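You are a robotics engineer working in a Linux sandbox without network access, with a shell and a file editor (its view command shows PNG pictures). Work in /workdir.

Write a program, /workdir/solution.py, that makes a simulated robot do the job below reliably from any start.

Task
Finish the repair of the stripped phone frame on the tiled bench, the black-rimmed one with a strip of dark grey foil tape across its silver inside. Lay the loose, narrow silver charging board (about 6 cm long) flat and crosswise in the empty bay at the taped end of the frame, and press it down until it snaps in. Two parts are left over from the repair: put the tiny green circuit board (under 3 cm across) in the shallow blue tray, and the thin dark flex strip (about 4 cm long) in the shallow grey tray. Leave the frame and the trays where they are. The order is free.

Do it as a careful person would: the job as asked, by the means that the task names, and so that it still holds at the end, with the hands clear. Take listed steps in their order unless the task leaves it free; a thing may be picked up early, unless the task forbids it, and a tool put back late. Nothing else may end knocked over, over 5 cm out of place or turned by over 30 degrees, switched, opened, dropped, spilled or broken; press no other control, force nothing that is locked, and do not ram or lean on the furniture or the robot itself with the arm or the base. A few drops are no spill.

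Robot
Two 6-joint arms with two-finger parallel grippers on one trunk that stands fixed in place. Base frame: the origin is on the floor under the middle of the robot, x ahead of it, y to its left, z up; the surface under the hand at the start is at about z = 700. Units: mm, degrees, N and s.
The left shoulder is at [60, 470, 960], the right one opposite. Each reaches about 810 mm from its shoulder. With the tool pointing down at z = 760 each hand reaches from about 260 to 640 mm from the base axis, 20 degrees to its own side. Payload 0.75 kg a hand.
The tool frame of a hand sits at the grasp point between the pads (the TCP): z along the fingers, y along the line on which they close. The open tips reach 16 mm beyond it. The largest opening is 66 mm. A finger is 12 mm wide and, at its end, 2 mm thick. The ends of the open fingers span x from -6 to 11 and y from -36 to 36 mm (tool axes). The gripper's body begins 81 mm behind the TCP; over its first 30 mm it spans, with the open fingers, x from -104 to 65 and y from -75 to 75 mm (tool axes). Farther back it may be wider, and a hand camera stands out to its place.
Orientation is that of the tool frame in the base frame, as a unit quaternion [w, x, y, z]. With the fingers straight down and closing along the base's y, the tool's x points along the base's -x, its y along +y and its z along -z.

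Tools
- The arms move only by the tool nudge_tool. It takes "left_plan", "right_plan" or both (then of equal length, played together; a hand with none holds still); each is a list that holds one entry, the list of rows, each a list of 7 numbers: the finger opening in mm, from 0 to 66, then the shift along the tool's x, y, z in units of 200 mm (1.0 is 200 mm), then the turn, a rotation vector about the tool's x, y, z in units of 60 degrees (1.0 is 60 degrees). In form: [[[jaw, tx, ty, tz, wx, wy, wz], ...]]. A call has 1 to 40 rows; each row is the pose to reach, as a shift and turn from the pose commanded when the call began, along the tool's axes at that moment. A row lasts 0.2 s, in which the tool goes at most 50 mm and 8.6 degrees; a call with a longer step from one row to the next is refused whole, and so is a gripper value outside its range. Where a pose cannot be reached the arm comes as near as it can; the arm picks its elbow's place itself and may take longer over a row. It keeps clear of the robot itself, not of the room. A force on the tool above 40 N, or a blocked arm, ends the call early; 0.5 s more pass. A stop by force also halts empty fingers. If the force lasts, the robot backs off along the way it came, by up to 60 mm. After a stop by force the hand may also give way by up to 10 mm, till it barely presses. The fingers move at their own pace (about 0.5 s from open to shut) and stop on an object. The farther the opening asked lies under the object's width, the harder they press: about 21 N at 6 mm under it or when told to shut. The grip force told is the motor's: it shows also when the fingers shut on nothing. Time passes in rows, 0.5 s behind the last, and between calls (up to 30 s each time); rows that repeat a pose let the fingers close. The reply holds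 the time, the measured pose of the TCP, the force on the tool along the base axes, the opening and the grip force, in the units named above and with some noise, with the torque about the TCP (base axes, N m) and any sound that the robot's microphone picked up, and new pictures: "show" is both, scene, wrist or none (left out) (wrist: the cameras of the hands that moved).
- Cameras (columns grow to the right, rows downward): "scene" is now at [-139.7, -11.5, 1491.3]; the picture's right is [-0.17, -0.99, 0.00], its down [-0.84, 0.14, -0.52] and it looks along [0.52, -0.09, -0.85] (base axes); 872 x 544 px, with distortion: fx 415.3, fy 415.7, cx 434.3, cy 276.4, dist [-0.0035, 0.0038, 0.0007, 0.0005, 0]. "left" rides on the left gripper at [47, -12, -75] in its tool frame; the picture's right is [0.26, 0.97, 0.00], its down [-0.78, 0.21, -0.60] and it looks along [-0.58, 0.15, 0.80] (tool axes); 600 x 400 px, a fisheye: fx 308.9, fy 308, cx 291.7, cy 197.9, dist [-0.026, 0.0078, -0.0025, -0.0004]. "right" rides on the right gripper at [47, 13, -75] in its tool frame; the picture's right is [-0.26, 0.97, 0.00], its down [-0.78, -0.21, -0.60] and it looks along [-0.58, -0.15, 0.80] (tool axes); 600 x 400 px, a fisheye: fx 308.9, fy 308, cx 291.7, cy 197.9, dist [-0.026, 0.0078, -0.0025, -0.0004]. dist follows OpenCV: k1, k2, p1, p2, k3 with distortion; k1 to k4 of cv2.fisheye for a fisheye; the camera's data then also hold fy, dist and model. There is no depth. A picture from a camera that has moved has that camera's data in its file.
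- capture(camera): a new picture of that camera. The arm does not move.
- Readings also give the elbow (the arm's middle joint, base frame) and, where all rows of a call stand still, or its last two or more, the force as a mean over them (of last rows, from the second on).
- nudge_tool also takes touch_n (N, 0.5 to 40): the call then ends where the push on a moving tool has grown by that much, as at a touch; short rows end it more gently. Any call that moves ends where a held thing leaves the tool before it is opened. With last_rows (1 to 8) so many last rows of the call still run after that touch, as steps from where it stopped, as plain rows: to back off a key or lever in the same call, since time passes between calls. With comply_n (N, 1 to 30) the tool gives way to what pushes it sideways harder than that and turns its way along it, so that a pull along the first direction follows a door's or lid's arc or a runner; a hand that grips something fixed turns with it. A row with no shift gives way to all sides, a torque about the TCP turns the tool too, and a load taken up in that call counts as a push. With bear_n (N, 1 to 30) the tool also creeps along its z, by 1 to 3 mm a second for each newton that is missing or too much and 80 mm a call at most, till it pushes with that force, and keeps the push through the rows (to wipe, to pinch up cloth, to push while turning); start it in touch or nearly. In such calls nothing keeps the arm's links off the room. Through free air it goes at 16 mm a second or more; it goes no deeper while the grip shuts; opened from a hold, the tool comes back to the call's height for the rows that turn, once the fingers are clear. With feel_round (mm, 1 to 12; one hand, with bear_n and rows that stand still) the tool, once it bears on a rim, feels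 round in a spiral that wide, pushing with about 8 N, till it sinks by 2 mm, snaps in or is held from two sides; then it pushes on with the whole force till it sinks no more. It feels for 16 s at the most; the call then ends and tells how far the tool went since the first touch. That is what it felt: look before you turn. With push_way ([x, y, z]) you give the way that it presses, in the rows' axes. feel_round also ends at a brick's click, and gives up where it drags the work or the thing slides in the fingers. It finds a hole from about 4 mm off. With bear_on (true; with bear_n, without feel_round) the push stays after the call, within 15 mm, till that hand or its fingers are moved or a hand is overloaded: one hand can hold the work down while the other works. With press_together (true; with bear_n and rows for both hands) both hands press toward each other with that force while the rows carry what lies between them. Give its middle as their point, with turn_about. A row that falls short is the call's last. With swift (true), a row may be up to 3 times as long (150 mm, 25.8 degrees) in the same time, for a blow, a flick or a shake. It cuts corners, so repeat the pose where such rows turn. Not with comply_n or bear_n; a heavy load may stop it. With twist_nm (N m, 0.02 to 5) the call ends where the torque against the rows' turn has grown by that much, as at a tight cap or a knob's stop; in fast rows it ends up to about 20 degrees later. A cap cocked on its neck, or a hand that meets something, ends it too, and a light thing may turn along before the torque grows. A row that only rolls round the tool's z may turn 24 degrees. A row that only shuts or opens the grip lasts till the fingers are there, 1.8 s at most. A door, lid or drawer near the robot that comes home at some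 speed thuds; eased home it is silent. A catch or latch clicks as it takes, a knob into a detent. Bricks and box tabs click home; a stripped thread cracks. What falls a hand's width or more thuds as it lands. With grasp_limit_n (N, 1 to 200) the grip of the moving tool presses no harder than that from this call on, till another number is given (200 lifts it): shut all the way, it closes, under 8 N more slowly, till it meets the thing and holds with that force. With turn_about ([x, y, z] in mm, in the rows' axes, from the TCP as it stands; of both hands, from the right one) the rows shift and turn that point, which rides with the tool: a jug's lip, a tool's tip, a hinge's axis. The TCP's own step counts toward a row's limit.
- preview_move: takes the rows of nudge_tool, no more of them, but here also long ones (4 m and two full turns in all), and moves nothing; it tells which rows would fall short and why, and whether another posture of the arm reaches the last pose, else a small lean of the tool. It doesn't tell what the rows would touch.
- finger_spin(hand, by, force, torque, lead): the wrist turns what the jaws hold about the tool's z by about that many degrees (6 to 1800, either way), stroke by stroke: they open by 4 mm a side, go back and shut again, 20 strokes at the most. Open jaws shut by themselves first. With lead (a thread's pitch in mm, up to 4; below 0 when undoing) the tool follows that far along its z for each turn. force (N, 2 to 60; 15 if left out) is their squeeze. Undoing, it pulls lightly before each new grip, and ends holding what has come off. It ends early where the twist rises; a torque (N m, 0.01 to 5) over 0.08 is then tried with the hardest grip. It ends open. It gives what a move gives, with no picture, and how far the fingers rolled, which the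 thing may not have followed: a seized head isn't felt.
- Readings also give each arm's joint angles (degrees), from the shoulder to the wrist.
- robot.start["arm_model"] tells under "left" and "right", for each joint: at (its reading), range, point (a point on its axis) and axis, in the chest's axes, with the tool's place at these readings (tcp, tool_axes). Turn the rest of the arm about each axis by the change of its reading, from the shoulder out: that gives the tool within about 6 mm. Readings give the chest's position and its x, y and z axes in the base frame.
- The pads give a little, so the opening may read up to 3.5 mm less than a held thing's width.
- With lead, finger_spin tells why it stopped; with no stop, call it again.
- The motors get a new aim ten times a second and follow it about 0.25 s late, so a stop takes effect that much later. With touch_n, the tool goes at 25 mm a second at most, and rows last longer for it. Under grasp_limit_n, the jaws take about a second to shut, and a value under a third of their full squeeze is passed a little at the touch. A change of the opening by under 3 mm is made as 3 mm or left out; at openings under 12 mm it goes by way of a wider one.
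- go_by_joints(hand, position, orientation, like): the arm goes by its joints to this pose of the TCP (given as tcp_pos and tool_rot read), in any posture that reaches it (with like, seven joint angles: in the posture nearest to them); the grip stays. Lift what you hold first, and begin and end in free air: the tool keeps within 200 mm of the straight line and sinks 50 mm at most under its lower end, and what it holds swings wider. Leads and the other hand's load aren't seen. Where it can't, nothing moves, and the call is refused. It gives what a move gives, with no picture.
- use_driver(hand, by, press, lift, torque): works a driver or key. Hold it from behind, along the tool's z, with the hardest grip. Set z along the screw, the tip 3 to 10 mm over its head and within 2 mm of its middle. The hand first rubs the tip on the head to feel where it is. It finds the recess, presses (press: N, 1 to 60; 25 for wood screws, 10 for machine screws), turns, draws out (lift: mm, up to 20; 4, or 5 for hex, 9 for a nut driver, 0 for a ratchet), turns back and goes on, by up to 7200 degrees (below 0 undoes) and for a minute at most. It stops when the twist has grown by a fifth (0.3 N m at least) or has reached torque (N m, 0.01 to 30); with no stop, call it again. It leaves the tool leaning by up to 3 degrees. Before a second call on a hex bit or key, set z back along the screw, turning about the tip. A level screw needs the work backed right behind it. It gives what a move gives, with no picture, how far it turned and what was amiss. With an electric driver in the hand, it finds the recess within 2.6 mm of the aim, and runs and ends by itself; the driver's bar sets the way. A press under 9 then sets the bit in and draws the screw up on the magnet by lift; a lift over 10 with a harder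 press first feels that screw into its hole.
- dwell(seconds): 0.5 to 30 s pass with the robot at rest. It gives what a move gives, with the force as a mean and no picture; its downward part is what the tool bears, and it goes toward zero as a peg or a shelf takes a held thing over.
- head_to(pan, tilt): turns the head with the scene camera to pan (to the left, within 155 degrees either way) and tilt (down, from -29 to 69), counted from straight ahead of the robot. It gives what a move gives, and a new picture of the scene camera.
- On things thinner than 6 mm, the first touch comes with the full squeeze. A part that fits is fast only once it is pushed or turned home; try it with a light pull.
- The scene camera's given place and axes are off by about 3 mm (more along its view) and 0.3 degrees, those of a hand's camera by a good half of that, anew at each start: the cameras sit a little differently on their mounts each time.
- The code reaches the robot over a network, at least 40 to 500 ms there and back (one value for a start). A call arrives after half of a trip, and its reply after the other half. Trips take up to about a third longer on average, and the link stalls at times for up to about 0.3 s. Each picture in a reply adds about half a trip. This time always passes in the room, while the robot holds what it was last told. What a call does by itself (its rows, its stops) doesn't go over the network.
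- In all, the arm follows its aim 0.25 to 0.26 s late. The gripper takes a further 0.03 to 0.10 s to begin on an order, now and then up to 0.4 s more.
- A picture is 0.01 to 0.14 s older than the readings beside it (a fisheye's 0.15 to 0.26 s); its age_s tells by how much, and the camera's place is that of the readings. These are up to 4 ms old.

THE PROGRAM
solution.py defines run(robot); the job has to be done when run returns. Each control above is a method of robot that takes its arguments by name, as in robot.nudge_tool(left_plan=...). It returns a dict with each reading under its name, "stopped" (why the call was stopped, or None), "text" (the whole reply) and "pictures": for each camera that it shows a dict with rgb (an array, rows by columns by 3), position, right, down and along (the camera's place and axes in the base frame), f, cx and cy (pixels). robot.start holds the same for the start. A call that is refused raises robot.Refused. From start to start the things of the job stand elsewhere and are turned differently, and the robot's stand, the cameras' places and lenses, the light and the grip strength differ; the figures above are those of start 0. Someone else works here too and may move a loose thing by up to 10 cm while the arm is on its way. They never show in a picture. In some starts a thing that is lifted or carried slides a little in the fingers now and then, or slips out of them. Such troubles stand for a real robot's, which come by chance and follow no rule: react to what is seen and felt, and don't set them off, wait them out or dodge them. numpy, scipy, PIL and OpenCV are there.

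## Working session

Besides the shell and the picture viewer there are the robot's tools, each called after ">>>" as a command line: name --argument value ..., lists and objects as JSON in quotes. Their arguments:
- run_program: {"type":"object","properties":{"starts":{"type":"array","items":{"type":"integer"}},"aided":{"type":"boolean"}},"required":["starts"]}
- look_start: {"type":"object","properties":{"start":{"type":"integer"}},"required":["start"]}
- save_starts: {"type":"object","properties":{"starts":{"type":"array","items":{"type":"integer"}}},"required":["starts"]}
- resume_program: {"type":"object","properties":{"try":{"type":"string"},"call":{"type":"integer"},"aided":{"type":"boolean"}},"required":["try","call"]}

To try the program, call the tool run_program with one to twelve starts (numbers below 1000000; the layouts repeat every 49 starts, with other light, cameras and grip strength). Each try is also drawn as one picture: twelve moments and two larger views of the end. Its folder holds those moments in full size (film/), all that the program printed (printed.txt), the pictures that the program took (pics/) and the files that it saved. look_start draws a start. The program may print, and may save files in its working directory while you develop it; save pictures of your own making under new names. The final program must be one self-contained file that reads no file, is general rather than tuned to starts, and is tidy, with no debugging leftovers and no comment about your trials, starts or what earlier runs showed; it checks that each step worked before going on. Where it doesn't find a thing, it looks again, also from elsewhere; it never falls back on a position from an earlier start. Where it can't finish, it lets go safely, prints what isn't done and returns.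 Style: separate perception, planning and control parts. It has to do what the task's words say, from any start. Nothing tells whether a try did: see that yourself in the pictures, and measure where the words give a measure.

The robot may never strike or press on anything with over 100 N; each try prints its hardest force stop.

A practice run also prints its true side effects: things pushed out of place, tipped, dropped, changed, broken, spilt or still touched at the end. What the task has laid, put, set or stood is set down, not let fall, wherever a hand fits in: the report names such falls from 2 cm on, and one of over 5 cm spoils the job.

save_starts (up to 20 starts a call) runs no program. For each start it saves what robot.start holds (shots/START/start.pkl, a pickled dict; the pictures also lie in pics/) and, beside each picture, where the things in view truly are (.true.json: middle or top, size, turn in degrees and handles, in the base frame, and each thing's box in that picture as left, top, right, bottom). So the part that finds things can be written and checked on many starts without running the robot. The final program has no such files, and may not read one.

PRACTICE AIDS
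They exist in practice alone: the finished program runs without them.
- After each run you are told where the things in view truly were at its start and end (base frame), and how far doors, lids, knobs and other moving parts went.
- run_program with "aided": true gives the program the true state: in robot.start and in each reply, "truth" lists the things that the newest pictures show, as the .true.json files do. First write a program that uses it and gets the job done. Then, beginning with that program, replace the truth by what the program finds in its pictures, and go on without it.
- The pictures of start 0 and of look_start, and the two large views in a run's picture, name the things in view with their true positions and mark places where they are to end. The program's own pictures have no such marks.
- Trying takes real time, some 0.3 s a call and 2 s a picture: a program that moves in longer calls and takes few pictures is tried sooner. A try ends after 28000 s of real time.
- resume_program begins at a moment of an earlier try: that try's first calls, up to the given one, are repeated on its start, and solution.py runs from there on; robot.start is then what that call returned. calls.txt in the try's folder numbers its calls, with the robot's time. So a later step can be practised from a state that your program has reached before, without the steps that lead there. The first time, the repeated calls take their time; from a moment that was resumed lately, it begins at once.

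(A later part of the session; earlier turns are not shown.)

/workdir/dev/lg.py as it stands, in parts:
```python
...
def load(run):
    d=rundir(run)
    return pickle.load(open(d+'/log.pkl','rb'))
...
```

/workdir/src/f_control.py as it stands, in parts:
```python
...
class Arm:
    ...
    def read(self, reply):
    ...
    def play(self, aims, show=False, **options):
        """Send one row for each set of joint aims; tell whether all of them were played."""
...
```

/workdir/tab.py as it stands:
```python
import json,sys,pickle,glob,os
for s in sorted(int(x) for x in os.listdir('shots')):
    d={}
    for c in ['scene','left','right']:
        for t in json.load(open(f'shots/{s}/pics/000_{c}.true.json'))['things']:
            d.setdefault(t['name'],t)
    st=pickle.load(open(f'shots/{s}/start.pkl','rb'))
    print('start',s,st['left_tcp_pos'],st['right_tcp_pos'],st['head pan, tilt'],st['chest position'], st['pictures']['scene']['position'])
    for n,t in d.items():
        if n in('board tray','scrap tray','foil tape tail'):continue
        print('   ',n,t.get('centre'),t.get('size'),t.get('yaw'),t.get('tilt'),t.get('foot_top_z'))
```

```bash
cd /workdir; ls; ls src dev runs; wc -l src/* dev/*; cat src/a_head.py src/b_shapes.py
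```

```text
dev
pics
runs
shots
solution.py
src
start0
tab.py
dev:
base.py
cam.py
dbg.py
e1.py
edge.py
fit.py
h.py
kin.py
lg.py
mont.py
t.py
tmp.pkl

runs:
002_start0
003_start0
004_start17
005_start15
005_start7
006_start3
007_start15

src:
a_head.py
b_shapes.py
c_percept.py
d_kin.py
f_control.py
   51 src/a_head.py
  117 src/b_shapes.py
  223 src/c_percept.py
   56 src/d_kin.py
  120 src/f_control.py
   39 dev/base.py
   37 dev/cam.py
   21 dev/dbg.py
   39 dev/e1.py
   69 dev/edge.py
   62 dev/fit.py
   12 dev/h.py
   30 dev/kin.py
   17 dev/lg.py
   14 dev/mont.py
   16 dev/t.py
   62 dev/tmp.pkl
  985 total
"""Finish the phone repair: snap the charging board into the frame and sort the two left-over parts.

Units are mm, degrees and N. Places are in the base frame, with the bench as a level plane.
The file has five parts: geometry, shapes, perception, planning and control; the job comes last.
"""
from dataclasses import dataclass

import cv2
import numpy as np
from scipy.ndimage import map_coordinates
from scipy.spatial.transform import Rotation

BENCH_Z = 700.0
TIP = np.array([3.8, 0.0, 16.0])   # middle between the fingers' ends, in the tool frame
TIP_HALF = 4.9                     # half the length of a finger's end along the tool's x
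UP = np.array([0.0, 0.0, 1.0])


# ------------------------------------------------------------------ geometry

def turn(vector):
    """Rotation matrix of a rotation vector in degrees."""
    return cv2.Rodrigues(np.radians(np.asarray(vector, float)))[0]


def turn_vector(rot):
    return Rotation.from_matrix(rot).as_rotvec(degrees=True)


def yawed(angle):
    return turn([0.0, 0.0, angle])


def heading(angle):
    return yawed(angle)[:, 0]


def wrap(angle, period=360.0):
    return (angle + period / 2) % period - period / 2


def hand_rotation(yaw, lean=0.0):
    """Fingers down, closing across the heading yaw; lean tips them forward along that heading."""
    return yawed(yaw) @ turn([0.0, -lean, 0.0]) @ np.diag([-1.0, 1.0, -1.0])


def tip_drop(lean):
    """How far the lowest corner of a leaning finger lies under the middle of its end."""
    return TIP_HALF * abs(np.sin(np.radians(lean)))


# ------------------------------------------------------------------ shapes

class Shape:
    """Straight edges of a thing in its own frame, each running with the darker side on its left.

    An edge is (start, end, foot, top): an upright wall that shows its foot to a camera on its
    bright side and its top to any other. Flat edges have foot == top.
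    """

    def __init__(self, name, edges, outline, spacing, period=360.0):
        self.name, self.period = name, period
        self.outline = np.array(outline, float)
        self.radius = np.linalg.norm(self.outline, axis=1).max()
        rows = []
        for start, end, foot, top in edges:
            start, end = np.array(start, float), np.array(end, float)
            length = np.linalg.norm(end - start)
            margin = min(0.8 * spacing, 0.25 * length) / length
            for part in np.linspace(margin, 1 - margin, max(2, int(length / spacing))):
                rows.append([*(start + part * (end - start)), *((end - start) / length), foot, top])
        rows = np.array(rows)
        self.spots, self.ways, self.foot, self.top = rows[:, :2], rows[:, 2:4], rows[:, 4], rows[:, 5]

    def edges(self, eye):
        """Points on the edges as an eye in the thing's frame sees them, and their directions."""
        to_eye = eye[:2] - self.spots
        outside = to_eye[:, 0] * self.ways[:, 1] - to_eye[:, 1] * self.ways[:, 0] > 0
        points = np.column_stack([self.spots, np.where(outside, self.foot, self.top)])
        return points, np.column_stack([self.ways, np.zeros(len(points))])


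def ring(corners, foot, top):
    """The edges of a dark polygon whose corners run anticlockwise."""
    return [(a, b, foot, top) for a, b in zip(corners, corners[1:] + corners[:1])]


def box(x0, x1, y0, y1):
    return [(x0, y0), (x1, y0), (x1, y1), (x0, y1)]


def rounded_box(half_x, half_y, corner, top):
    x, y = half_x - corner, half_y - corner
    return [((-x, -half_y), (x, -half_y), 0, top), ((half_x, -y), (half_x, y), 0, top),
            ((x, half_y), (-x, half_y), 0, top), ((-half_x, y), (-half_x, -y), 0, top)]


STRIP_OUTLINE = [(-21.8, -3.0), (18.3, -2.7), (20.0, 2.7), (-18.0, 3.2)]
GREEN_OUTLINE = [(-14.5, 2.4), (-14.6, -4.9), (-8.7, -4.8), (-7.5, -9.6), (1.7, -12.9),
                 (13.0, -13.1), (12.9, 4.3), (9.0, 10.1), (-10.4, 9.7)]
BOARD_EDGES = [((-28, -7.9), (11.2, -7.9)), ((11.2, -7.9), (11.2, -2.3)), ((11.2, -2.3), (20.2, -2.3)),
               ((20.2, -2.3), (20.2, -7.9)), ((20.2, -7.9), (28, -7.9)), ((31, -5.5), (31, 5.5)),
               ((28, 7.9), (5, 7.9)), ((-5, 7.9), (-28, 7.9)), ((-31, 5.5), (-31, -5.5))]
RIM_EDGES = [((-68, -36), (68, -36)), ((75, -28), (75, 28)), ((68, 36), (-52, 36)), ((-75, -5), (-75, -28))]

STRIP = Shape("flex strip", ring(STRIP_OUTLINE, 0.0, 0.8), STRIP_OUTLINE, 1.0)
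GREEN = Shape("green board", ring(GREEN_OUTLINE, 0.0, 1.0), GREEN_OUTLINE, 1.0)
BOARD = Shape("charging board", [(a, b, 0.0, 1.5) for a, b in BOARD_EDGES], box(-31, 31, -8, 8), 1.2)
FRAME = Shape("phone frame", ring(box(-46.9, -28.9, -27.9, 27.9), 1.2, 1.2) * 2
              + [(a, b, 0.0, 4.5) for a, b in RIM_EDGES], box(-75, 75, -36, 36), 4.0)
BLUE_TRAY = Shape("blue tray", rounded_box(95, 65, 12, 24.0), box(-95, 95, -65, 65), 5.0, 180.0)
GREY_TRAY = Shape("grey tray", rounded_box(95, 65, 12, 24.0), box(-95, 95, -65, 65), 5.0, 180.0)


class Fingers:
    """The outline of both fingertips at one opening, in the tool frame."""

    def __init__(self, gap):
        self.gap = gap

    def edges(self, eye):
        points, ways = [], []
        for side in (1, -1):
            y = self.gap / 2
            lines = [((8.7, y, 16), (-1.1, y, 16)), ((11.7, y + 8.4, 1), (8.7, y + 2.1, 16))]
            if abs(side * y - eye[1]) > 8:
                lines.append(((-1.1, y, 16), (-6.3, y + 1.4, 1)))
            for start, end in np.array(lines) * [1, side, 1]:
                points.append(start + np.linspace(0.12, 0.88, 10)[:, None] * (end - start))
                ways.append(np.tile(side * (end - start) / np.linalg.norm(end - start), (10, 1)))
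        return np.vstack(points), np.vstack(ways)

    def solids(self):
        """Corners of convex bodies that cover the fingers."""
        y = self.gap / 2
        blade = [(8.7, y, 16), (-1.1, y, 16), (8.7, y + 2.1, 16), (-1.1, y + 2.1, 16),
                 (19, y + 23, -34), (19, y + 2, -34), (-18.5, y + 4, -34), (-18.5, y + 23, -34)]
        root = [(x, y + out, z) for x in (-30, 21) for out in (2, 33) for z in (-36, -70)]
        return [np.array(body, float) * [1, side, 1] for body in (blade, root) for side in (1, -1)]


@dataclass
class Place:
    """Where a thing lies: its origin, its heading and the height of its underside."""
    shape: Shape
    x: float
    y: float
    yaw: float
    z: float = BENCH_Z

    @property
    def origin(self):
        return np.array([self.x, self.y, self.z])

    def point(self, x=0.0, y=0.0, z=0.0):
        return self.origin + yawed(self.yaw) @ [x, y, z]

    def local(self, points):
        return (np.asarray(points, float) - self.origin) @ yawed(self.yaw)

    def clearance(self, points):
        """Level distance from points to the thing's bounding box; negative inside it."""
        low, high = self.shape.outline.min(0), self.shape.outline.max(0)
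        local = self.local(points)[..., :2]
        over = np.maximum(low - local, local - high)
        return np.linalg.norm(np.maximum(over, 0), axis=-1) + np.minimum(over.max(-1), 0)
```

```bash
cd /workdir; cat src/c_percept.py
```

```text
# ------------------------------------------------------------------ perception

class Picture:
    """One camera picture with its lens model and the camera's pose as the robot tells it."""

    def __init__(self, data):
        self.rgb = np.asarray(data["rgb"])
        self.grey = cv2.GaussianBlur(self.rgb.astype(np.float32).mean(2), (0, 0), 0.7)
        self.eye = np.array(data["position"], float)
        axes = np.array([data["right"], data["down"], data["along"]], float).T
        self.axes = Rotation.from_matrix(axes).as_matrix()
        self.focal = np.array([data["f"], data.get("fy", data["f"])])
        self.centre = np.array([data["cx"], data["cy"]])
        self.dist = np.array(data["dist"], float)
        self.fisheye = data["model"] == "fisheye"
        self.hidden = np.zeros(self.grey.shape, np.uint8)
        if self.fisheye:
            rows, cols = np.indices(self.grey.shape)
            self.hidden[np.hypot(cols - self.centre[0], rows - self.centre[1]) > 0.985 * self.focal[0]] = 1

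    def lens(self, points):
        """Pixels of points given in the camera's own frame."""
        x, y, z, k = points[..., 0], points[..., 1], points[..., 2], self.dist
        if self.fisheye:
            radius = np.maximum(np.hypot(x, y), 1e-9)
            angle = np.arctan2(radius, z)
            gain = angle * np.polyval([*k[3::-1], 1.0], angle ** 2) / radius
            u, v = x * gain, y * gain
        else:
            x, y = x / np.maximum(z, 1.0), y / np.maximum(z, 1.0)
            square = x * x + y * y
            gain = np.polyval([k[4], k[1], k[0], 1.0], square)
            u = x * gain + 2 * k[2] * x * y + k[3] * (square + 2 * x * x)
            v = y * gain + 2 * k[3] * x * y + k[2] * (square + 2 * y * y)
        return np.stack([u, v], -1) * self.focal + self.centre

    def pixels(self, points):
        return self.lens((np.asarray(points, float) - self.eye) @ self.axes)

    def shows(self, pixels):
        return map_coordinates(self.hidden, pixels.T[::-1], order=0, cval=1) == 0

    def hide(self, corners):
        """Mask a convex body whose corners are given in the camera's own frame."""
        parts = np.linspace(0, 1, 8)[:, None, None, None]
        wires = (corners[:, None] * parts + corners[None] * (1 - parts)).reshape(-1, 3)
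        hull = cv2.convexHull(np.clip(self.lens(wires), -3000, 3000).round().astype(np.int32))
        cv2.fillConvexPoly(self.hidden, hull, 1)
        cv2.polylines(self.hidden, [hull], True, 1, 5)

    def top_view(self, middle, half, step, z):
        """The level plane at height z seen from above: colours, what is visible, and the grid's offsets."""
        offsets = np.arange(-int(half / step), int(half / step) + 1) * step
        xs, ys = np.meshgrid(middle[0] + offsets, middle[1] + offsets)
        at = self.pixels(np.dstack([xs, ys, np.full_like(xs, z)])).astype(np.float32)
        colours = cv2.remap(self.rgb, at, None, cv2.INTER_LINEAR)
        hidden = cv2.remap(self.hidden, at, None, cv2.INTER_NEAREST, borderValue=1)
        return colours, cv2.dilate(hidden, np.ones((3, 3), np.uint8)) == 0, offsets

    def colours(self, points):
        """Colours at those of the points that are visible."""
        at = self.pixels(points)
        at = at[self.shows(at)].round().astype(int)
        return self.rgb[at[:, 1], at[:, 0]].astype(float)


def find_steps(picture, pixels, normals, reach):
    """Along each normal, the offset and the height of the strongest step from dark to bright."""
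    offsets = np.arange(-reach - 1, reach + 1.01, 0.5)
    at = pixels[:, None] + offsets[None, :, None] * normals[:, None]
    profile = map_coordinates(picture.grey, [at[..., 1], at[..., 0]], order=1, mode="nearest")
    slope, offsets = profile[:, 2:] - profile[:, :-2], offsets[1:-1]
    best = np.argmax((slope * np.exp(-0.35 * (offsets / reach) ** 2))[:, 1:-1], 1) + 1
    before, peak, after = (slope[np.arange(len(best)), best + k] for k in (-1, 0, 1))
    shift = 0.5 * (before - after) / np.minimum(before - 2 * peak + after, -1e-6)
    return offsets[best] + 0.5 * np.clip(shift, -1, 1), np.where((peak >= before) & (peak >= after), peak, 0.0)


@dataclass
class Fit:
    values: np.ndarray
    covariance: np.ndarray
    seen: float      # share of the shape's edge points that the picture shows
    matched: float   # share of those that lie on an edge of the picture


def fit_edges(picture, shape, pose, values, covariance, reaches):
    """Adjust values, with a Gaussian prior, until the shape's edges lie on those of the picture.

    pose(values) gives the shape's rotation and origin in the camera's frame.
    """
    prior, values, stiffness = values.copy(), values.copy(), np.linalg.inv(covariance)

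    def project(trial, points):
        rot, origin = pose(trial)
        return picture.lens(points @ rot.T + origin)

    for reach in reaches:
        rot, origin = pose(values)
        points, ways = shape.edges(-rot.T @ origin)
        pixels = project(values, points)
        along = project(values, points + 0.1 * ways) - pixels
        normals = along[:, ::-1] * [-1, 1] / np.linalg.norm(along, axis=1, keepdims=True)
        offsets, heights = find_steps(picture, pixels, normals, reach)
        seen = picture.shows(pixels)
        used = seen & (heights > 2.5)
        found = pixels + offsets[:, None] * normals
        slopes = np.array([((project(values + 1e-3 * unit, points) - pixels) * normals).sum(1) / 1e-3
                           for unit in np.eye(len(values))]).T
        scale = max(0.35, reach / 4)
        for _ in range(5):
            misses = ((project(values, points) - found) * normals).sum(1)
            weights = used / (1 + (misses / scale) ** 2) / (2 * scale) ** 2
            information = slopes.T @ (slopes * weights[:, None]) + stiffness
            values -= np.linalg.solve(information, slopes.T @ (weights * misses) + stiffness @ (values - prior))
    matched = (used & (np.abs(misses) < 0.7)).sum() / max(seen.sum(), 1)
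    return Fit(values, np.linalg.inv(information), seen.mean(), matched)


def candidates(picture, shape, middle, radius, yaws, step, z=BENCH_Z, count=4):
    """The places within radius of middle where the shape's edges agree best with a top view."""
    half = int(shape.radius / step) + 2
    rise = float(np.median(shape.top))
    colours, visible, offsets = picture.top_view(middle, radius + (half + 1) * step, step, z + rise)
    level = np.log(cv2.GaussianBlur(colours.astype(np.float32).mean(2), (0, 0), 0.9) + 10)
    slope = np.dstack([cv2.Sobel(level, -1, 1, 0), cv2.Sobel(level, -1, 0, 1)]) / 8
    field = slope * visible[..., None] / (np.linalg.norm(slope, axis=2, keepdims=True) + 0.03)
    scores = []
    for yaw in yaws:
        rot = yawed(yaw)[:2, :2]
        cells, ways = np.round(shape.spots @ rot.T / step).astype(int) + half, shape.ways @ rot.T
        kernel = np.zeros((2 * half + 1, 2 * half + 1, 2), np.float32)
        np.add.at(kernel, (cells[:, 1], cells[:, 0]), ways[:, ::-1] * [1, -1] / len(ways))
        scores.append(cv2.matchTemplate(field.astype(np.float32), kernel, cv2.TM_CCORR))
    scores, places = np.array(scores), []
    near = max(2, int(0.25 * shape.radius / step))
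    for _ in range(count):
        k, row, col = np.unravel_index(scores.argmax(), scores.shape)
        if scores[k, row, col] < 0.12:
            break
        places.append(Place(shape, middle[0] + offsets[col + half], middle[1] + offsets[row + half], yaws[k], z))
        alike = np.abs(wrap(yaws - yaws[k])) < 30
        scores[alike, max(0, row - near):row + near + 1, max(0, col - near):col + near + 1] = 0
    return places


class HandEye:
    """A hand camera, and the running estimate of how far the hand truly lies from its readings.

    The error is a shift of the fingertips and a turn about them. Every thing that is seen lying
    on the level bench tells the tilt and the height of the hand, and so improves it.
    """

    def __init__(self, side, start):
        picture = Picture(start["pictures"][side])
        tcp, rot = tool_reading(start, side)
        self.side = side
        self.mount_eye, self.mount_axes = rot.T @ (picture.eye - tcp), rot.T @ picture.axes
        self.error = np.zeros(6)
        self.covariance = np.diag(np.square([1.0, 1.0, 5.0, 3.0, 3.0, 3.0]))
        self.last_tip = tcp

    def calibrate(self, replies):
        """Find the camera's true place on the hand from the fingertips in these replies' pictures."""
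        eye, covariance, matched = self.mount_eye, np.eye(3) * 16.0, 0.0
        for reply in replies:
            fit = fit_edges(Picture(reply["pictures"][self.side]), Fingers(reply[self.side + "_finger_gap"]),
                            lambda values: (self.mount_axes.T, -self.mount_axes.T @ values),
                            eye, covariance, (14, 9, 5, 3, 2, 2) if matched == 0 else (2, 2))
            if fit.matched > 0.7:
                eye, covariance, matched = fit.values, fit.covariance, max(matched, fit.matched)
        self.mount_eye = eye
        return matched > 0

    def true_pose(self, tip, rot, error=None):
        error = self.error if error is None else error
        return tip + error[:3], turn(error[3:]) @ rot

    def read_pose(self, tip, rot):
        return tip - self.error[:3], turn(self.error[3:]).T @ rot

    def picture(self, reply):
        """The hand's picture in a reply, with the fingers masked."""
        picture = Picture(reply["pictures"][self.side])
        picture.read_rot = picture.axes @ self.mount_axes.T
        picture.read_tip = np.array(reply[self.side + "_tcp_pos"]) + picture.read_rot @ TIP
        for body in Fingers(reply[self.side + "_finger_gap"]).solids():
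            picture.hide((body - self.mount_eye) @ self.mount_axes)
        way = np.linalg.norm(picture.read_tip - self.last_tip) / 100
        self.last_tip = picture.read_tip
        self.covariance = self.covariance + np.diag(
            np.square([0.05, 0.05, 0.5, 0.08, 0.08, 0.1]) + way * np.square([0.1, 0.1, 1.5, 0.3, 0.3, 0.3]))
        self.aim(picture)
        return picture

    def camera_pose(self, picture, error):
        tip, rot = self.true_pose(picture.read_tip, picture.read_rot, error)
        return tip + rot @ (self.mount_eye - TIP), rot @ self.mount_axes

    def aim(self, picture):
        picture.eye, picture.axes = self.camera_pose(picture, self.error)

    def fit(self, picture, guess, reaches, slack=(8.0, 8.0, 6.0)):
        """Fit the hand's error and the place of a level thing together; nothing is kept yet."""
        def pose(values):
            eye, axes = self.camera_pose(picture, values[:6])
            return axes.T @ yawed(values[8]), axes.T @ ([values[6], values[7], guess.z] - eye)

        covariance = np.diag(np.square([0.0] * 6 + list(slack)))
        covariance[:6, :6] = self.covariance
        fit = fit_edges(picture, guess.shape, pose, np.r_[self.error, guess.x, guess.y, guess.yaw], covariance, reaches)
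        return Place(guess.shape, *fit.values[6:], guess.z), fit

    def keep(self, picture, fit):
        self.error, self.covariance = fit.values[:6], fit.covariance[:6, :6]
        self.aim(picture)


def tool_reading(reply, side):
    w, x, y, z = reply[side + "_tool_rot"]
    return np.array(reply[side + "_tcp_pos"], float), Rotation.from_quat([x, y, z, w]).as_matrix()
```

```bash
cd /workdir; cat src/d_kin.py src/f_control.py dev/dbg.py dev/e1.py
```

```text
# ------------------------------------------------------------------ planning

class Chain:
    """Kinematics of one arm, from its six moving joints to the fingertips."""

    MOVING = [0, 1, 3, 4, 5, 6]

    def __init__(self, side, start):
        model = start["arm_model"][side]
        chest, frame = np.array(start["chest position"]), np.array(start["chest axes"]).T
        self.home = np.array(model["at"])[self.MOVING]
        self.limits = np.array(model["range"])[self.MOVING]
        self.points = np.array(model["point"])[self.MOVING] @ frame.T + chest
        axes = np.array(model["axis"])[self.MOVING] @ frame.T
        self.axes = axes / np.linalg.norm(axes, axis=1, keepdims=True)
        self.rot = Rotation.from_matrix(frame @ np.array(model["tool_axes"]).T).as_matrix()
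        self.tip = frame @ model["tcp"] + chest + self.rot @ TIP
        self.shoulder = self.points[1]

    def forward(self, joints):
        """The fingertips' place, the tool's rotation, and their slopes per degree of each joint."""
        rot, shift, axes, points = np.eye(3), np.zeros(3), [], []
        for axis, point, angle in zip(self.axes, self.points, joints - self.home):
            axes.append(rot @ axis)
            points.append(rot @ point + shift)
            step = turn(axis * angle)
            shift, rot = shift + rot @ (point - step @ point), rot @ step
        tip, axes = rot @ self.tip + shift, np.array(axes)
        return tip, rot @ self.rot, np.vstack([np.radians(np.cross(axes, tip - np.array(points))).T, axes.T])

    def inverse(self, tip, rot, seed):
        """The joint angles next to seed that reach the pose, or None."""
        joints = np.array(seed, float)
        for _ in range(40):
            at, facing, slopes = self.forward(joints)
            miss = np.r_[tip - at, turn_vector(rot @ facing.T)]
            if np.abs(miss).max() < 2e-3:
                return joints
            step = np.linalg.solve(slopes.T @ slopes + 1e-3 * np.eye(6), slopes.T @ miss)
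            joints += step * min(1.0, 15 / np.abs(step).max())
        return None

    def posture(self, tip, rot):
        """The elbow-up joint angles for a pose with the fingers roughly down, or None."""
        at, facing, _ = self.forward(self.home)
        bearing = [np.degrees(np.arctan2(*(point - self.shoulder)[1::-1])) for point in (at, tip)]
        seed = np.array([self.home[0] + self.axes[0, 2] * wrap(bearing[1] - bearing[0]), 40, 90, 0, 50, 0])
        facing = self.forward(seed)[1]
        seed[5] = np.sign(self.axes[5] @ self.rot[:, 2]) * np.degrees(
            np.arctan2(rot[:, 0] @ facing[:, 1], rot[:, 0] @ facing[:, 0]))
        joints = self.inverse(tip, rot, seed)
        if joints is not None:
            joints[5] = wrap(joints[5])
        return joints


# ------------------------------------------------------------------ control

class Trouble(Exception):
    """A step did not work out."""


class Arm:
    """One arm, moved so that it ends where it is meant to in spite of its soft, sticky joints.

    Each joint only follows once its aim leads by LAG. A move adds that lead in the direction of
    travel and takes it away again at the end, so that the arm rests without creeping.
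    """

    LAG = np.array([0.10, 1.08, 0.42, 0.14, 0.17, 0.12])    # degrees
    GIVE = np.array([0.28, 0.38, 0.24, 1.0, 0.5, 1.5])      # degrees per N m

    def __init__(self, robot, side):
        self.robot, self.side = robot, side
        self.chain, self.eye = Chain(side, robot.start), HandEye(side, robot.start)
        self.read(robot.start)
        self.aim = self.joints.copy()
        self.sag = np.array([0.0, -0.4, 0.0, 0.0, 0.0, 0.0])
        self.jaw = 66.0

    def read(self, reply):
        self.reply = reply
        tcp, self.read_rot = tool_reading(reply, self.side)
        self.read_tip = tcp + self.read_rot @ TIP
        told = np.array(reply[self.side + "_joint angles"])[Chain.MOVING]
        exact = self.chain.inverse(self.read_tip, self.read_rot, told)
        self.joints = told if exact is None else exact
        self.gap = reply[self.side + "_finger_gap"]
        self.force = np.array(reply.get(self.side + "_mean force") or reply[self.side + "_force"], float)

    @property
    def tip(self):
        return self.eye.true_pose(self.read_tip, self.read_rot)[0]

    @property
    def rot(self):
        return self.eye.true_pose(self.read_tip, self.read_rot)[1]

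    def play(self, aims, show=False, **options):
        """Send one row for each set of joint aims; tell whether all of them were played."""
        while aims:
            tip, rot, _ = self.chain.forward(self.aim)
            rows = []
            for aim in aims[:40]:
                to_tip, to_rot, _ = self.chain.forward(aim)
                shift, spin = rot.T @ (to_tip - to_rot @ TIP - tip + rot @ TIP), turn_vector(rot.T @ to_rot)
                if np.linalg.norm(spin) > 160:
                    break
                rows.append([float(self.jaw), *(shift / 200).tolist(), *(spin / 60).tolist()])
            self.aim, aims = aims[len(rows) - 1], aims[len(rows):]
            if show and not aims:
                options["show"] = "wrist"
            self.read(self.robot.nudge_tool(**{self.side + "_plan": [rows]}, **options))
            if self.reply["stopped"]:
                self.aim = self.joints.copy()
                return False
        return True

    def route(self, tip, rot, pace):
        """Joint angles along the straight way from here to a pose, the present ones first."""
        tip, rot = self.eye.read_pose(tip, rot)
        goal = self.chain.posture(tip, rot)
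        if goal is None:
            raise Trouble("a pose is out of the arm's reach")
        count = int(max(np.linalg.norm(tip - self.read_tip) / pace, np.abs(goal - self.joints)[3:].max() / 5.0,
                        np.linalg.norm(turn_vector(rot @ self.read_rot.T)) / 5.0)) + 1
        way = [self.joints]
        for part in np.arange(1, count + 1) / count:
            blend = self.joints + part * (goal - self.joints)
            joints = self.chain.inverse(self.read_tip + part * (tip - self.read_tip), self.chain.forward(blend)[1], blend)
            way.append(blend if joints is None else joints)
        return np.array(way)

    def leads(self, way):
        """The aims that take the joints along a way, the lead first."""
        steps = np.diff(way, axis=0)
        lead = self.LAG * np.clip(steps * len(steps) / 0.06, -1, 1)
        return [way[0] + self.sag + 0.8 * lead[0]] + list(way[1:] + self.sag + lead)

    def move(self, tip, rot, pace=16.0, show=False):
        """Go straight to a pose, pace mm in each row, and rest there."""
        way = self.route(tip, rot, pace)
        aims = self.leads(way)
        done = self.play(aims + [aims[-1]] * 3 + [way[-1] + self.sag], show)
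        if done and np.linalg.norm(way[-1] - way[0]) < 8:
            moved = np.abs(self.joints - way[0]) > 0.12
            self.sag = self.sag + 0.4 * moved * np.clip(way[-1] - self.joints, -0.3, 0.3)
        return done

    def settle(self, tip, rot, within=0.5, pace=16.0):
        """Go to a pose and correct till the fingertips are within so many mm of it."""
        for _ in range(6):
            self.move(tip, rot, pace)
            trace("settle", self.side, self.tip - tip, turn_vector(self.rot @ rot.T), self.sag, self.force, self.reply["stopped"])
            if np.linalg.norm(self.tip - tip) < within and np.linalg.norm(turn_vector(self.rot @ rot.T)) < within + 0.1:
                return True
        return False

    def press(self, tip, rot, force, pace=2.0, **options):
        """Go down to a pose that touches something, and bear on it with about so many N."""
        way = self.route(tip, rot, pace)
        torques = np.degrees(self.chain.forward(way[-1])[2][:3].T @ (-force * UP)) / 1000
        aims = self.leads(way)
        count = int(force / 2.5) + 1
        aims += [aims[-1] + self.GIVE * torques * k / count for k in range(1, count + 1)]
        return self.play(aims + [aims[-1]] * 3, **options)

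    def grip(self, jaw, **options):
        self.jaw = jaw
        return self.play([self.aim] * 6, **options)

    def look(self):
        self.read(self.robot.capture(camera=self.side))
        return self.eye.picture(self.reply)


import pickle as _pk
np.set_printoptions(precision=2, suppress=True, linewidth=200)
LOG=[]
def trace(*a):
    a=[round(float(x),2) if isinstance(x,(float,np.floating)) else (f'{x.shape.name}({x.x:.1f},{x.y:.1f},{x.yaw:.1f})' if isinstance(x,Place) else x) for x in a]
    print(f'[{len(LOG)}]',*a,file=open('say.txt','a'))
def truth(r,name):
    for t in r.get('truth',[]):
        if t['name']==name: return t
class Spy:
    def __init__(s,robot): s._r=robot; s.start=robot.start; s.Refused=robot.Refused; LOG.append(('start',None,robot.start))
    def __getattr__(s,n):
        f=getattr(s._r,n)
        def g(**kw):
            r=f(**kw); LOG.append((n,kw,r))
            if r.get('stopped'): trace('STOPPED',r['stopped'])
            extra=[l for l in r.get('text','').split('\n') if 'sound' in l or 'click' in l or 'heard' in l]
            if extra: trace('SOUND',extra)
            return r
        return g
def dump(): _pk.dump(LOG,open('log.pkl','wb'))
def see(A,shape,c,rad,yaws,step,reaches=(4,3,2,1.5),pic=None):
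    pic=pic or A.look(); best=None
    for g in candidates(pic,shape,c,rad,yaws,step):
        pl,fit=A.eye.fit(pic,g,reaches)
        if best is None or fit.matched*fit.seen>best[1].matched*best[1].seen: best=(pl,fit)
    if best is None: trace('none',shape.name); return None
    pl,fit=best
    if fit.matched>0.5: A.eye.keep(pic,fit)
    trace('see',pl,fit.seen,fit.matched,A.eye.error,np.sqrt(np.diag(A.eye.covariance))[2:],'tip',A.tip)
    return pl
def run(robot):
    robot=Spy(robot)
    try: main(robot)
    finally: dump()
def main(robot):
    st=robot.start
    for side,name,shape,tray,tshape,gp,gy,width in (('right','black flex strip',STRIP,'grey scrap tray',GREY_TRAY,(0,0),0,6),('left','small circuit board',GREEN,'blue board tray',BLUE_TRAY,(0,-1.5),90,28)):
        A=Arm(robot,side)
        t=truth(st,tray); c=np.array(truth(st,name)['centre'])
        A.move(np.array([c[0],c[1],800.]),hand_rotation(0),show=True); r1=A.reply
        A.grip(30,show=True); trace('calib',A.eye.calibrate([r1,A.reply]),A.eye.mount_eye)
        A.grip(66)
        A.move(np.array([t['centre'][0]-70,t['centre'][1],830.]),hand_rotation(0))
        see(A,tshape,t['centre'],25,t['yaw']+np.arange(-8,9,2.),2.0,(7,5,4,3,2,1.5))
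        A.move(np.array([c[0],c[1],780.]),hand_rotation(0))
        pic=A.look()
        see(A,tshape,t['centre'],25,t['yaw']+np.arange(-8,9,2.),2.0,(7,5,4,3,2,1.5),pic)
        pl=see(A,shape,c,110,np.arange(0,360,8.),1.0,pic=pic)
        A.jaw=width+14
        for h in (40,15,15,5):
            yaw=wrap(pl.yaw+gy,180)
            A.settle(pl.point(*gp,h),hand_rotation(yaw),0.5 if h<20 else 2)
            pl=see(A,shape,pl.origin,110 if h>5 else 10,np.arange(0,360,8.),1.0)
        A.press(pl.point(*gp,0),hand_rotation(yaw),4)
        trace('pressed',A.tip-pl.point(*gp,0),A.force)
        pl=see(A,shape,pl.origin,5,pl.yaw+np.arange(-8,9,4.),0.7)
        A.grip(0,grasp_limit_n=8,show=True); trace('shut',A.gap,A.reply[side+'_finger_force'],A.tip-pl.point(*gp,0),A.force)
        A.move(A.tip+25*UP,A.rot,pace=3,show=True); trace('lifted',A.gap,truth(A.reply,name))
        A.move(A.tip+50*UP,A.rot,pace=8,show=True); trace('lifted',A.gap,truth(A.reply,name))
```

```bash
cd /workdir; cat runs/007_start15/say.txt; cat runs/007_start15/printed.txt | tail; python3 -c "
import pickle
L=pickle.load(open('runs/007_start15/log.pkl','rb'))
for n,k,r in L[-2:]:
    print(n, list(r.keys())); print(r.get('text')); 
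    for c,p in r.get('pictures',{}).items(): print(c,{k:v for k,v in p.items() if k!='rgb'})
"; python3 tab.py | head -60
```

```text
[3] calib True [ 48.45  11.   -75.15]
  File "solution.py", line 564, in look
    self.read(self.robot.capture(camera=self.side))
    ~~~~~~~~~^^^^^^^^^^^^^^^^^^^^^^^^^^^^^^^^^^^^^^
  File "solution.py", line 474, in read
    tcp, self.read_rot = tool_reading(reply, self.side)
                         ~~~~~~~~~~~~^^^^^^^^^^^^^^^^^^
  File "solution.py", line 388, in tool_reading
    w, x, y, z = reply[side + "_tool_rot"]
                 ~~~~~^^^^^^^^^^^^^^^^^^^^
KeyError: 'right_tool_rot'
nudge_tool ['stopped', 'text', 'time', 'left_tcp_pos', 'left_tool_rot', 'left_force', 'left_moment', 'left_finger_gap', 'left_finger_force', 'left_joint angles', 'left_elbow', 'right_tcp_pos', 'right_tool_rot', 'right_force', 'right_moment', 'right_finger_gap', 'right_finger_force', 'right_joint angles', 'right_elbow', "right joints allow a turn about the tool's z of", 'chest position', 'chest axes', 'head pan, tilt', 'truth', 'pictures']
time: 13.1
left_tcp_pos: [393.5, 141.2, 946.5]
left_tool_rot: [-0.005, 0.0, 1.0, 0.003]
left_force: [-0.8, 0.9, -1.1]
left_moment: [0.04, -0.03, 0.03]
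left_finger_gap: 66.0
left_finger_force: 0.0
left_joint angles: [44.5, 24.2, 0.0, 77.9, 0.2, 78.6, 44.4]
left_elbow: [187.1, 345.9, 1209.1]
right_tcp_pos: [372.0, -357.6, 849.1]
right_tool_rot: [0.006, 0.001, 1.0, 0.002]
right_force: [5.0, 2.1, 1.2]
right_moment: [-0.05, 0.33, -0.1]
right_finger_gap: 66.0
right_finger_force: 0.1
right_joint angles: [19.8, 8.7, 0.0, 122.8, 0.0, 47.8, 19.9]
right_elbow: [158.0, -435.1, 1248.0]
right joints allow a turn about the tool's z of: [150.0, -190.0]
chest position: [-0.2, -0.1, 960.1]
chest axes: [[1.0, 0.0, 0.0], [0.0, 1.0, 0.0], [0.0, 0.0, 1.0]]
head pan, tilt: [-10.3, 47.4]
capture ['stopped', 'text', 'taken', 'truth', 'pictures']
taken
right {'position': array([ 324. , -346.1,  923.8]), 'right': array([0.2592, 0.9658, 0.0048]), 'down': array([ 0.7676, -0.209 ,  0.6058]), 'along': array([ 0.5862, -0.1534, -0.7956]), 'f': 308.9, 'cx': 291.7, 'cy': 197.9, 'fy': 308.0, 'dist': array([-0.026 ,  0.0078, -0.0025, -0.0004]), 'model': 'fisheye', 'age_s': 0.198}
start 0 [391.5, 146.7, 966.7] [378.8, -177.5, 983.5] [-9.8, 58.5] [0.1, 0.0, 960.1] [-139.7  -11.5 1491.3]
    stripped phone frame [500.0, 3.0, 703.0] [150.0, 72.0, 6.0] -2.0 0 [700.0, 705.0]
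    small circuit board [363.0, 246.0, 701.0] [28.0, 24.0, 1.0] -124.0 0 [700.0, 701.0]
    black flex strip [433.0, -221.0, 701.0] [41.0, 20.0, 1.0] 90.0 0 [700.0, 701.0]
    charging board [470.0, 80.0, 702.0] [16.0, 62.0, 4.0] -90.0 0 [700.0, 704.0]
    blue board tray [494.0, 214.0, 712.0] [190.0, 130.0, 24.0] -76.0 0 [700.0, 724.0]
    foil tape strip [461.0, -11.0, 702.0] [18.0, 24.0, 0.0] -2.0 0 [702.0, 702.0]
    grey scrap tray [589.0, -258.0, 712.0] [190.0, 130.0, 24.0] 62.0 0 [700.0, 724.0]
    empty red can [666.0, 404.0, 768.0] [54.0, 54.0, 136.0] -132.0 0 [700.0, 836.0]
start 1 [332.0, 123.2, 985.3] [409.6, -221.1, 972.6] [-17.0, 63.9] [0.1, -0.1, 960.1] [-147.7  -18.2 1485.1]
    stripped phone frame [474.0, -17.0, 703.0] [150.0, 72.0, 6.0] -27.0 0 [700.0, 705.0]
    small circuit board [306.0, 115.0, 701.0] [28.0, 24.0, 1.0] 94.0 0 [700.0, 701.0]
    black flex strip [314.0, -261.0, 701.0] [41.0, 20.0, 1.0] -125.0 0 [700.0, 701.0]
    charging board [370.0, 80.0, 702.0] [16.0, 62.0, 4.0] -90.0 0 [700.0, 704.0]
    grey scrap tray [479.0, -368.0, 712.0] [190.0, 130.0, 24.0] -150.0 0 [700.0, 724.0]
    blue board tray [500.0, 170.0, 712.0] [190.0, 130.0, 24.0] -90.0 0 [700.0, 724.0]
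    foil tape strip [433.0, -14.0, 702.0] [18.0, 24.0, 0.0] -27.0 0 [702.0, 702.0]
    gold phone back cover [809.0, -268.0, 961.0] [160.0, 99.0, 7.0] -147.0 2 [954.0, 968.0]
    dark phone frame [821.0, -292.0, 955.0] [143.0, 68.0, 6.0] -152.0 2 [950.0, 961.0]
    narrow charger lead tip [593.0, -493.0, 703.0] [24.0, 10.0, 6.0] 179.0 0 [700.0, 705.0]
    empty red can [566.0, 404.0, 768.0] [54.0, 54.0, 136.0] -132.0 0 [700.0, 836.0]
    wide charger lead tip [659.0, -468.0, 703.0] [24.0, 10.0, 6.0] 135.0 0 [700.0, 705.0]
start 2 [412.4, 68.2, 925.2] [419.6, -245.9, 968.0] [-18.6, 53.5] [-0.2, -0.1, 959.9] [-137.3  -23.5 1497.5]
    stripped phone frame [433.0, -86.0, 703.0] [150.0, 72.0, 6.0] 74.0 0 [700.0, 705.0]
    small circuit board [278.0, 106.0, 701.0] [28.0, 24.0, 1.0] 97.0 0 [700.0, 701.0]
    black flex strip [350.0, -234.0, 701.0] [41.0, 20.0, 1.0] 145.0 0 [700.0, 701.0]
    charging board [370.0, 30.0, 702.0] [16.0, 62.0, 4.0] -90.0 0 [700.0, 704.0]
    blue board tray [479.0, 150.0, 712.0] [190.0, 130.0, 24.0] -72.0 0 [700.0, 724.0]
    grey scrap tray [461.0, -349.0, 712.0] [190.0, 130.0, 24.0] 20.0 0 [700.0, 724.0]
    foil tape strip [438.0, -127.0, 702.0] [18.0, 24.0, 0.0] 74.0 0 [702.0, 702.0]
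    empty red can [566.0, 354.0, 768.0] [54.0, 54.0, 136.0] -132.0 0 [700.0, 836.0]
    white backlight panel [667.0, 226.0, 713.0] [104.0, 60.0, 1.0] -128.0 6 [706.0, 720.0]
    small ivory phone shell [679.0, 201.0, 709.0] [81.0, 91.0, 5.0] -95.0 2 [705.0, 713.0]
    black phone back cover [709.0, 167.0, 702.0] [128.0, 64.0, 4.0] -52.0 0 [700.0, 705.0]
    half-peeled display [692.0, 254.0, 712.0] [134.0, 63.0, 2.0] -122.0 6 [703.0, 720.0]
start 3 [401.6, 259.9, 896.2] [345.3, -77.7, 989.0] [19.0, 54.1] [-0.0, 0.0, 960.2] [-138.    23.8 1496.7]
    stripped phone frame [425.0, 24.0, 703.0] [150.0, 72.0, 6.0] -17.0 0 [700.0, 705.0]
    small circuit board [371.0, 284.0, 701.0] [28.0, 24.0, 1.0] -152.0 0 [700.0, 701.0]
    black flex strip [280.0, -149.0, 701.0] [41.0, 20.0, 1.0] 126.0 0 [700.0, 701.0]
    charging board [370.0, 180.0, 702.0] [16.0, 62.0, 4.0] -90.0 0 [700.0, 704.0]
    blue board tray [500.0, 270.0, 712.0] [190.0, 130.0, 24.0] -90.0 0 [700.0, 724.0]
    near board catch [356.0, 12.0, 703.0] None None None None
    foil tape strip [384.0, 20.0, 702.0] [18.0, 24.0, 0.0] -17.0 0 [702.0, 702.0]
    empty red can [566.0, 504.0, 768.0] [54.0, 54.0, 136.0] -132.0 0 [700.0, 836.0]
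    grey scrap tray [412.0, -234.0, 712.0] [190.0, 130.0, 24.0] 3.0 0 [700.0, 724.0]
    white backlight panel [667.0, 376.0, 713.0] [104.0, 60.0, 1.0] -128.0 6 [706.0, 720.0]
    small ivory phone shell [679.0, 351.0, 709.0] [81.0, 91.0, 5.0] -95.0 2 [705.0, 713.0]
    black phone back cover [709.0, 317.0, 702.0] [128.0, 64.0, 4.0] -52.0 0 [700.0, 705.0]
start 4 [428.7, 246.7, 959.3] [334.2, -116.2, 995.0] [-13.7, 56.0] [-0.0, 0.0, 959.9] [-138.   -16.8 1494.4]
    stripped phone frame [446.0, 4.0, 703.0] [150.0, 72.0, 6.0] -97.0 0 [700.0, 705.0]
    small circuit board [446.0, 303.0, 701.0] [28.0, 24.0, 1.0] 100.0 0 [700.0, 701.0]
    black flex strip [407.0, -140.0, 701.0] [41.0, 20.0, 1.0] -104.0 0 [700.0, 701.0]
    blue board tray [541.0, 210.0, 712.0] [190.0, 130.0, 24.0] 91.0 0 [700.0, 724.0]
    charging board [420.0, 130.0, 702.0] [16.0, 62.0, 4.0] -90.0 0 [700.0, 704.0]
    foil tape strip [435.0, 44.0, 702.0] [18.0, 24.0, 0.0] -97.0 0 [702.0, 702.0]
    empty red can [616.0, 454.0, 768.0] [54.0, 54.0, 136.0] -132.0 0 [700.0, 836.0]
    grey scrap tray [534.0, -223.0, 712.0] [190.0, 130.0, 24.0] -12.0 0 [700.0, 724.0]
    white backlight panel [717.0, 326.0, 713.0] [104.0, 60.0, 1.0] -128.0 6 [706.0, 720.0]
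    small ivory phone shell [729.0, 301.0, 709.0] [81.0, 91.0, 5.0] -95.0 2 [705.0, 713.0]
    half-peeled display [742.0, 354.0, 712.0] [134.0, 63.0, 2.0] -122.0 6 [703.0, 720.0]Traceback (most recent call last):
  File "/workdir/tab.py", line 11, in <module>
    print('   ',n,t.get('centre'),t.get('size'),t.get('yaw'),t.get('tilt'),t.get('foot_top_z'))
    ~~~~~^^^^^^^^^^^^^^^^^^^^^^^^^^^^^^^^^^^^^^^^^^^^^^^^^^^^^^^^^^^^^^^^^^^^^^^^^^^^^^^^^^^^^^
BrokenPipeError: [Errno 32] Broken pipe
```

```bash
cd /workdir; python3 - <<'E'
s=open('src/f_control.py').read()
s=s.replace("""        self.read(self.robot.capture(camera=self.side))
""","""        self.play([self.aim], show=True)
""")
open('src/f_control.py','w').write(s)
E
cat src/a_* src/b_* src/c_* src/d_* src/f_* dev/dbg.py dev/e1.py > solution.py; cat dev/lg.py dev/mont.py
```

```text
import pickle,sys,cv2,numpy as np,glob
sys.path.insert(0,'/workdir/dev')
from mont import mont
def rundir(run):
    a=str(run).split('_')
    return sorted(glob.glob(f'/workdir/runs/{int(a[0]):03d}_'+(f'start{a[1]}' if len(a)>1 else '*')))[0]
def load(run):
    d=rundir(run)
    return pickle.load(open(d+'/log.pkl','rb'))
def pics(run):
    out=[]
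    for tag,side,r in load(run):
        for c,p in r.get('pictures',{}).items(): out.append((tag,c,p,r))
    return out
if __name__=='__main__':
    P=pics(sys.argv[1]); idx=[int(a) for a in sys.argv[4:]] or range(len(P))
    mont([P[i][2]['rgb'][:,:,::-1] for i in idx],'/workdir/pics/a.png',int(sys.argv[2]),float(sys.argv[3]),[f'{i} {P[i][0]}' for i in idx])
import sys,cv2,numpy as np
def mont(ims,out,cols=3,scale=1,labels=None):
    ims=[cv2.resize(i,None,fx=scale,fy=scale,interpolation=cv2.INTER_CUBIC if scale>1 else cv2.INTER_AREA) if scale!=1 else i.copy() for i in ims]
    h=max(i.shape[0] for i in ims); w=max(i.shape[1] for i in ims)
    rows=(len(ims)+cols-1)//cols
    M=np.zeros((rows*h,cols*w,3),np.uint8)
    for k,i in enumerate(ims):
        if i.ndim==2: i=cv2.cvtColor(i,cv2.COLOR_GRAY2BGR)
        if labels: cv2.putText(i,str(labels[k]),(3,14),0,0.5,(0,255,255),1)
        M[k//cols*h:k//cols*h+i.shape[0],k%cols*w:k%cols*w+i.shape[1]]=i
    cv2.imwrite(out,M)
if __name__=='__main__':
    fs=sys.argv[4:]
    mont([cv2.imread(f) for f in fs],sys.argv[1],int(sys.argv[2]),float(sys.argv[3]),[f.split('/')[-1] for f in fs])
```

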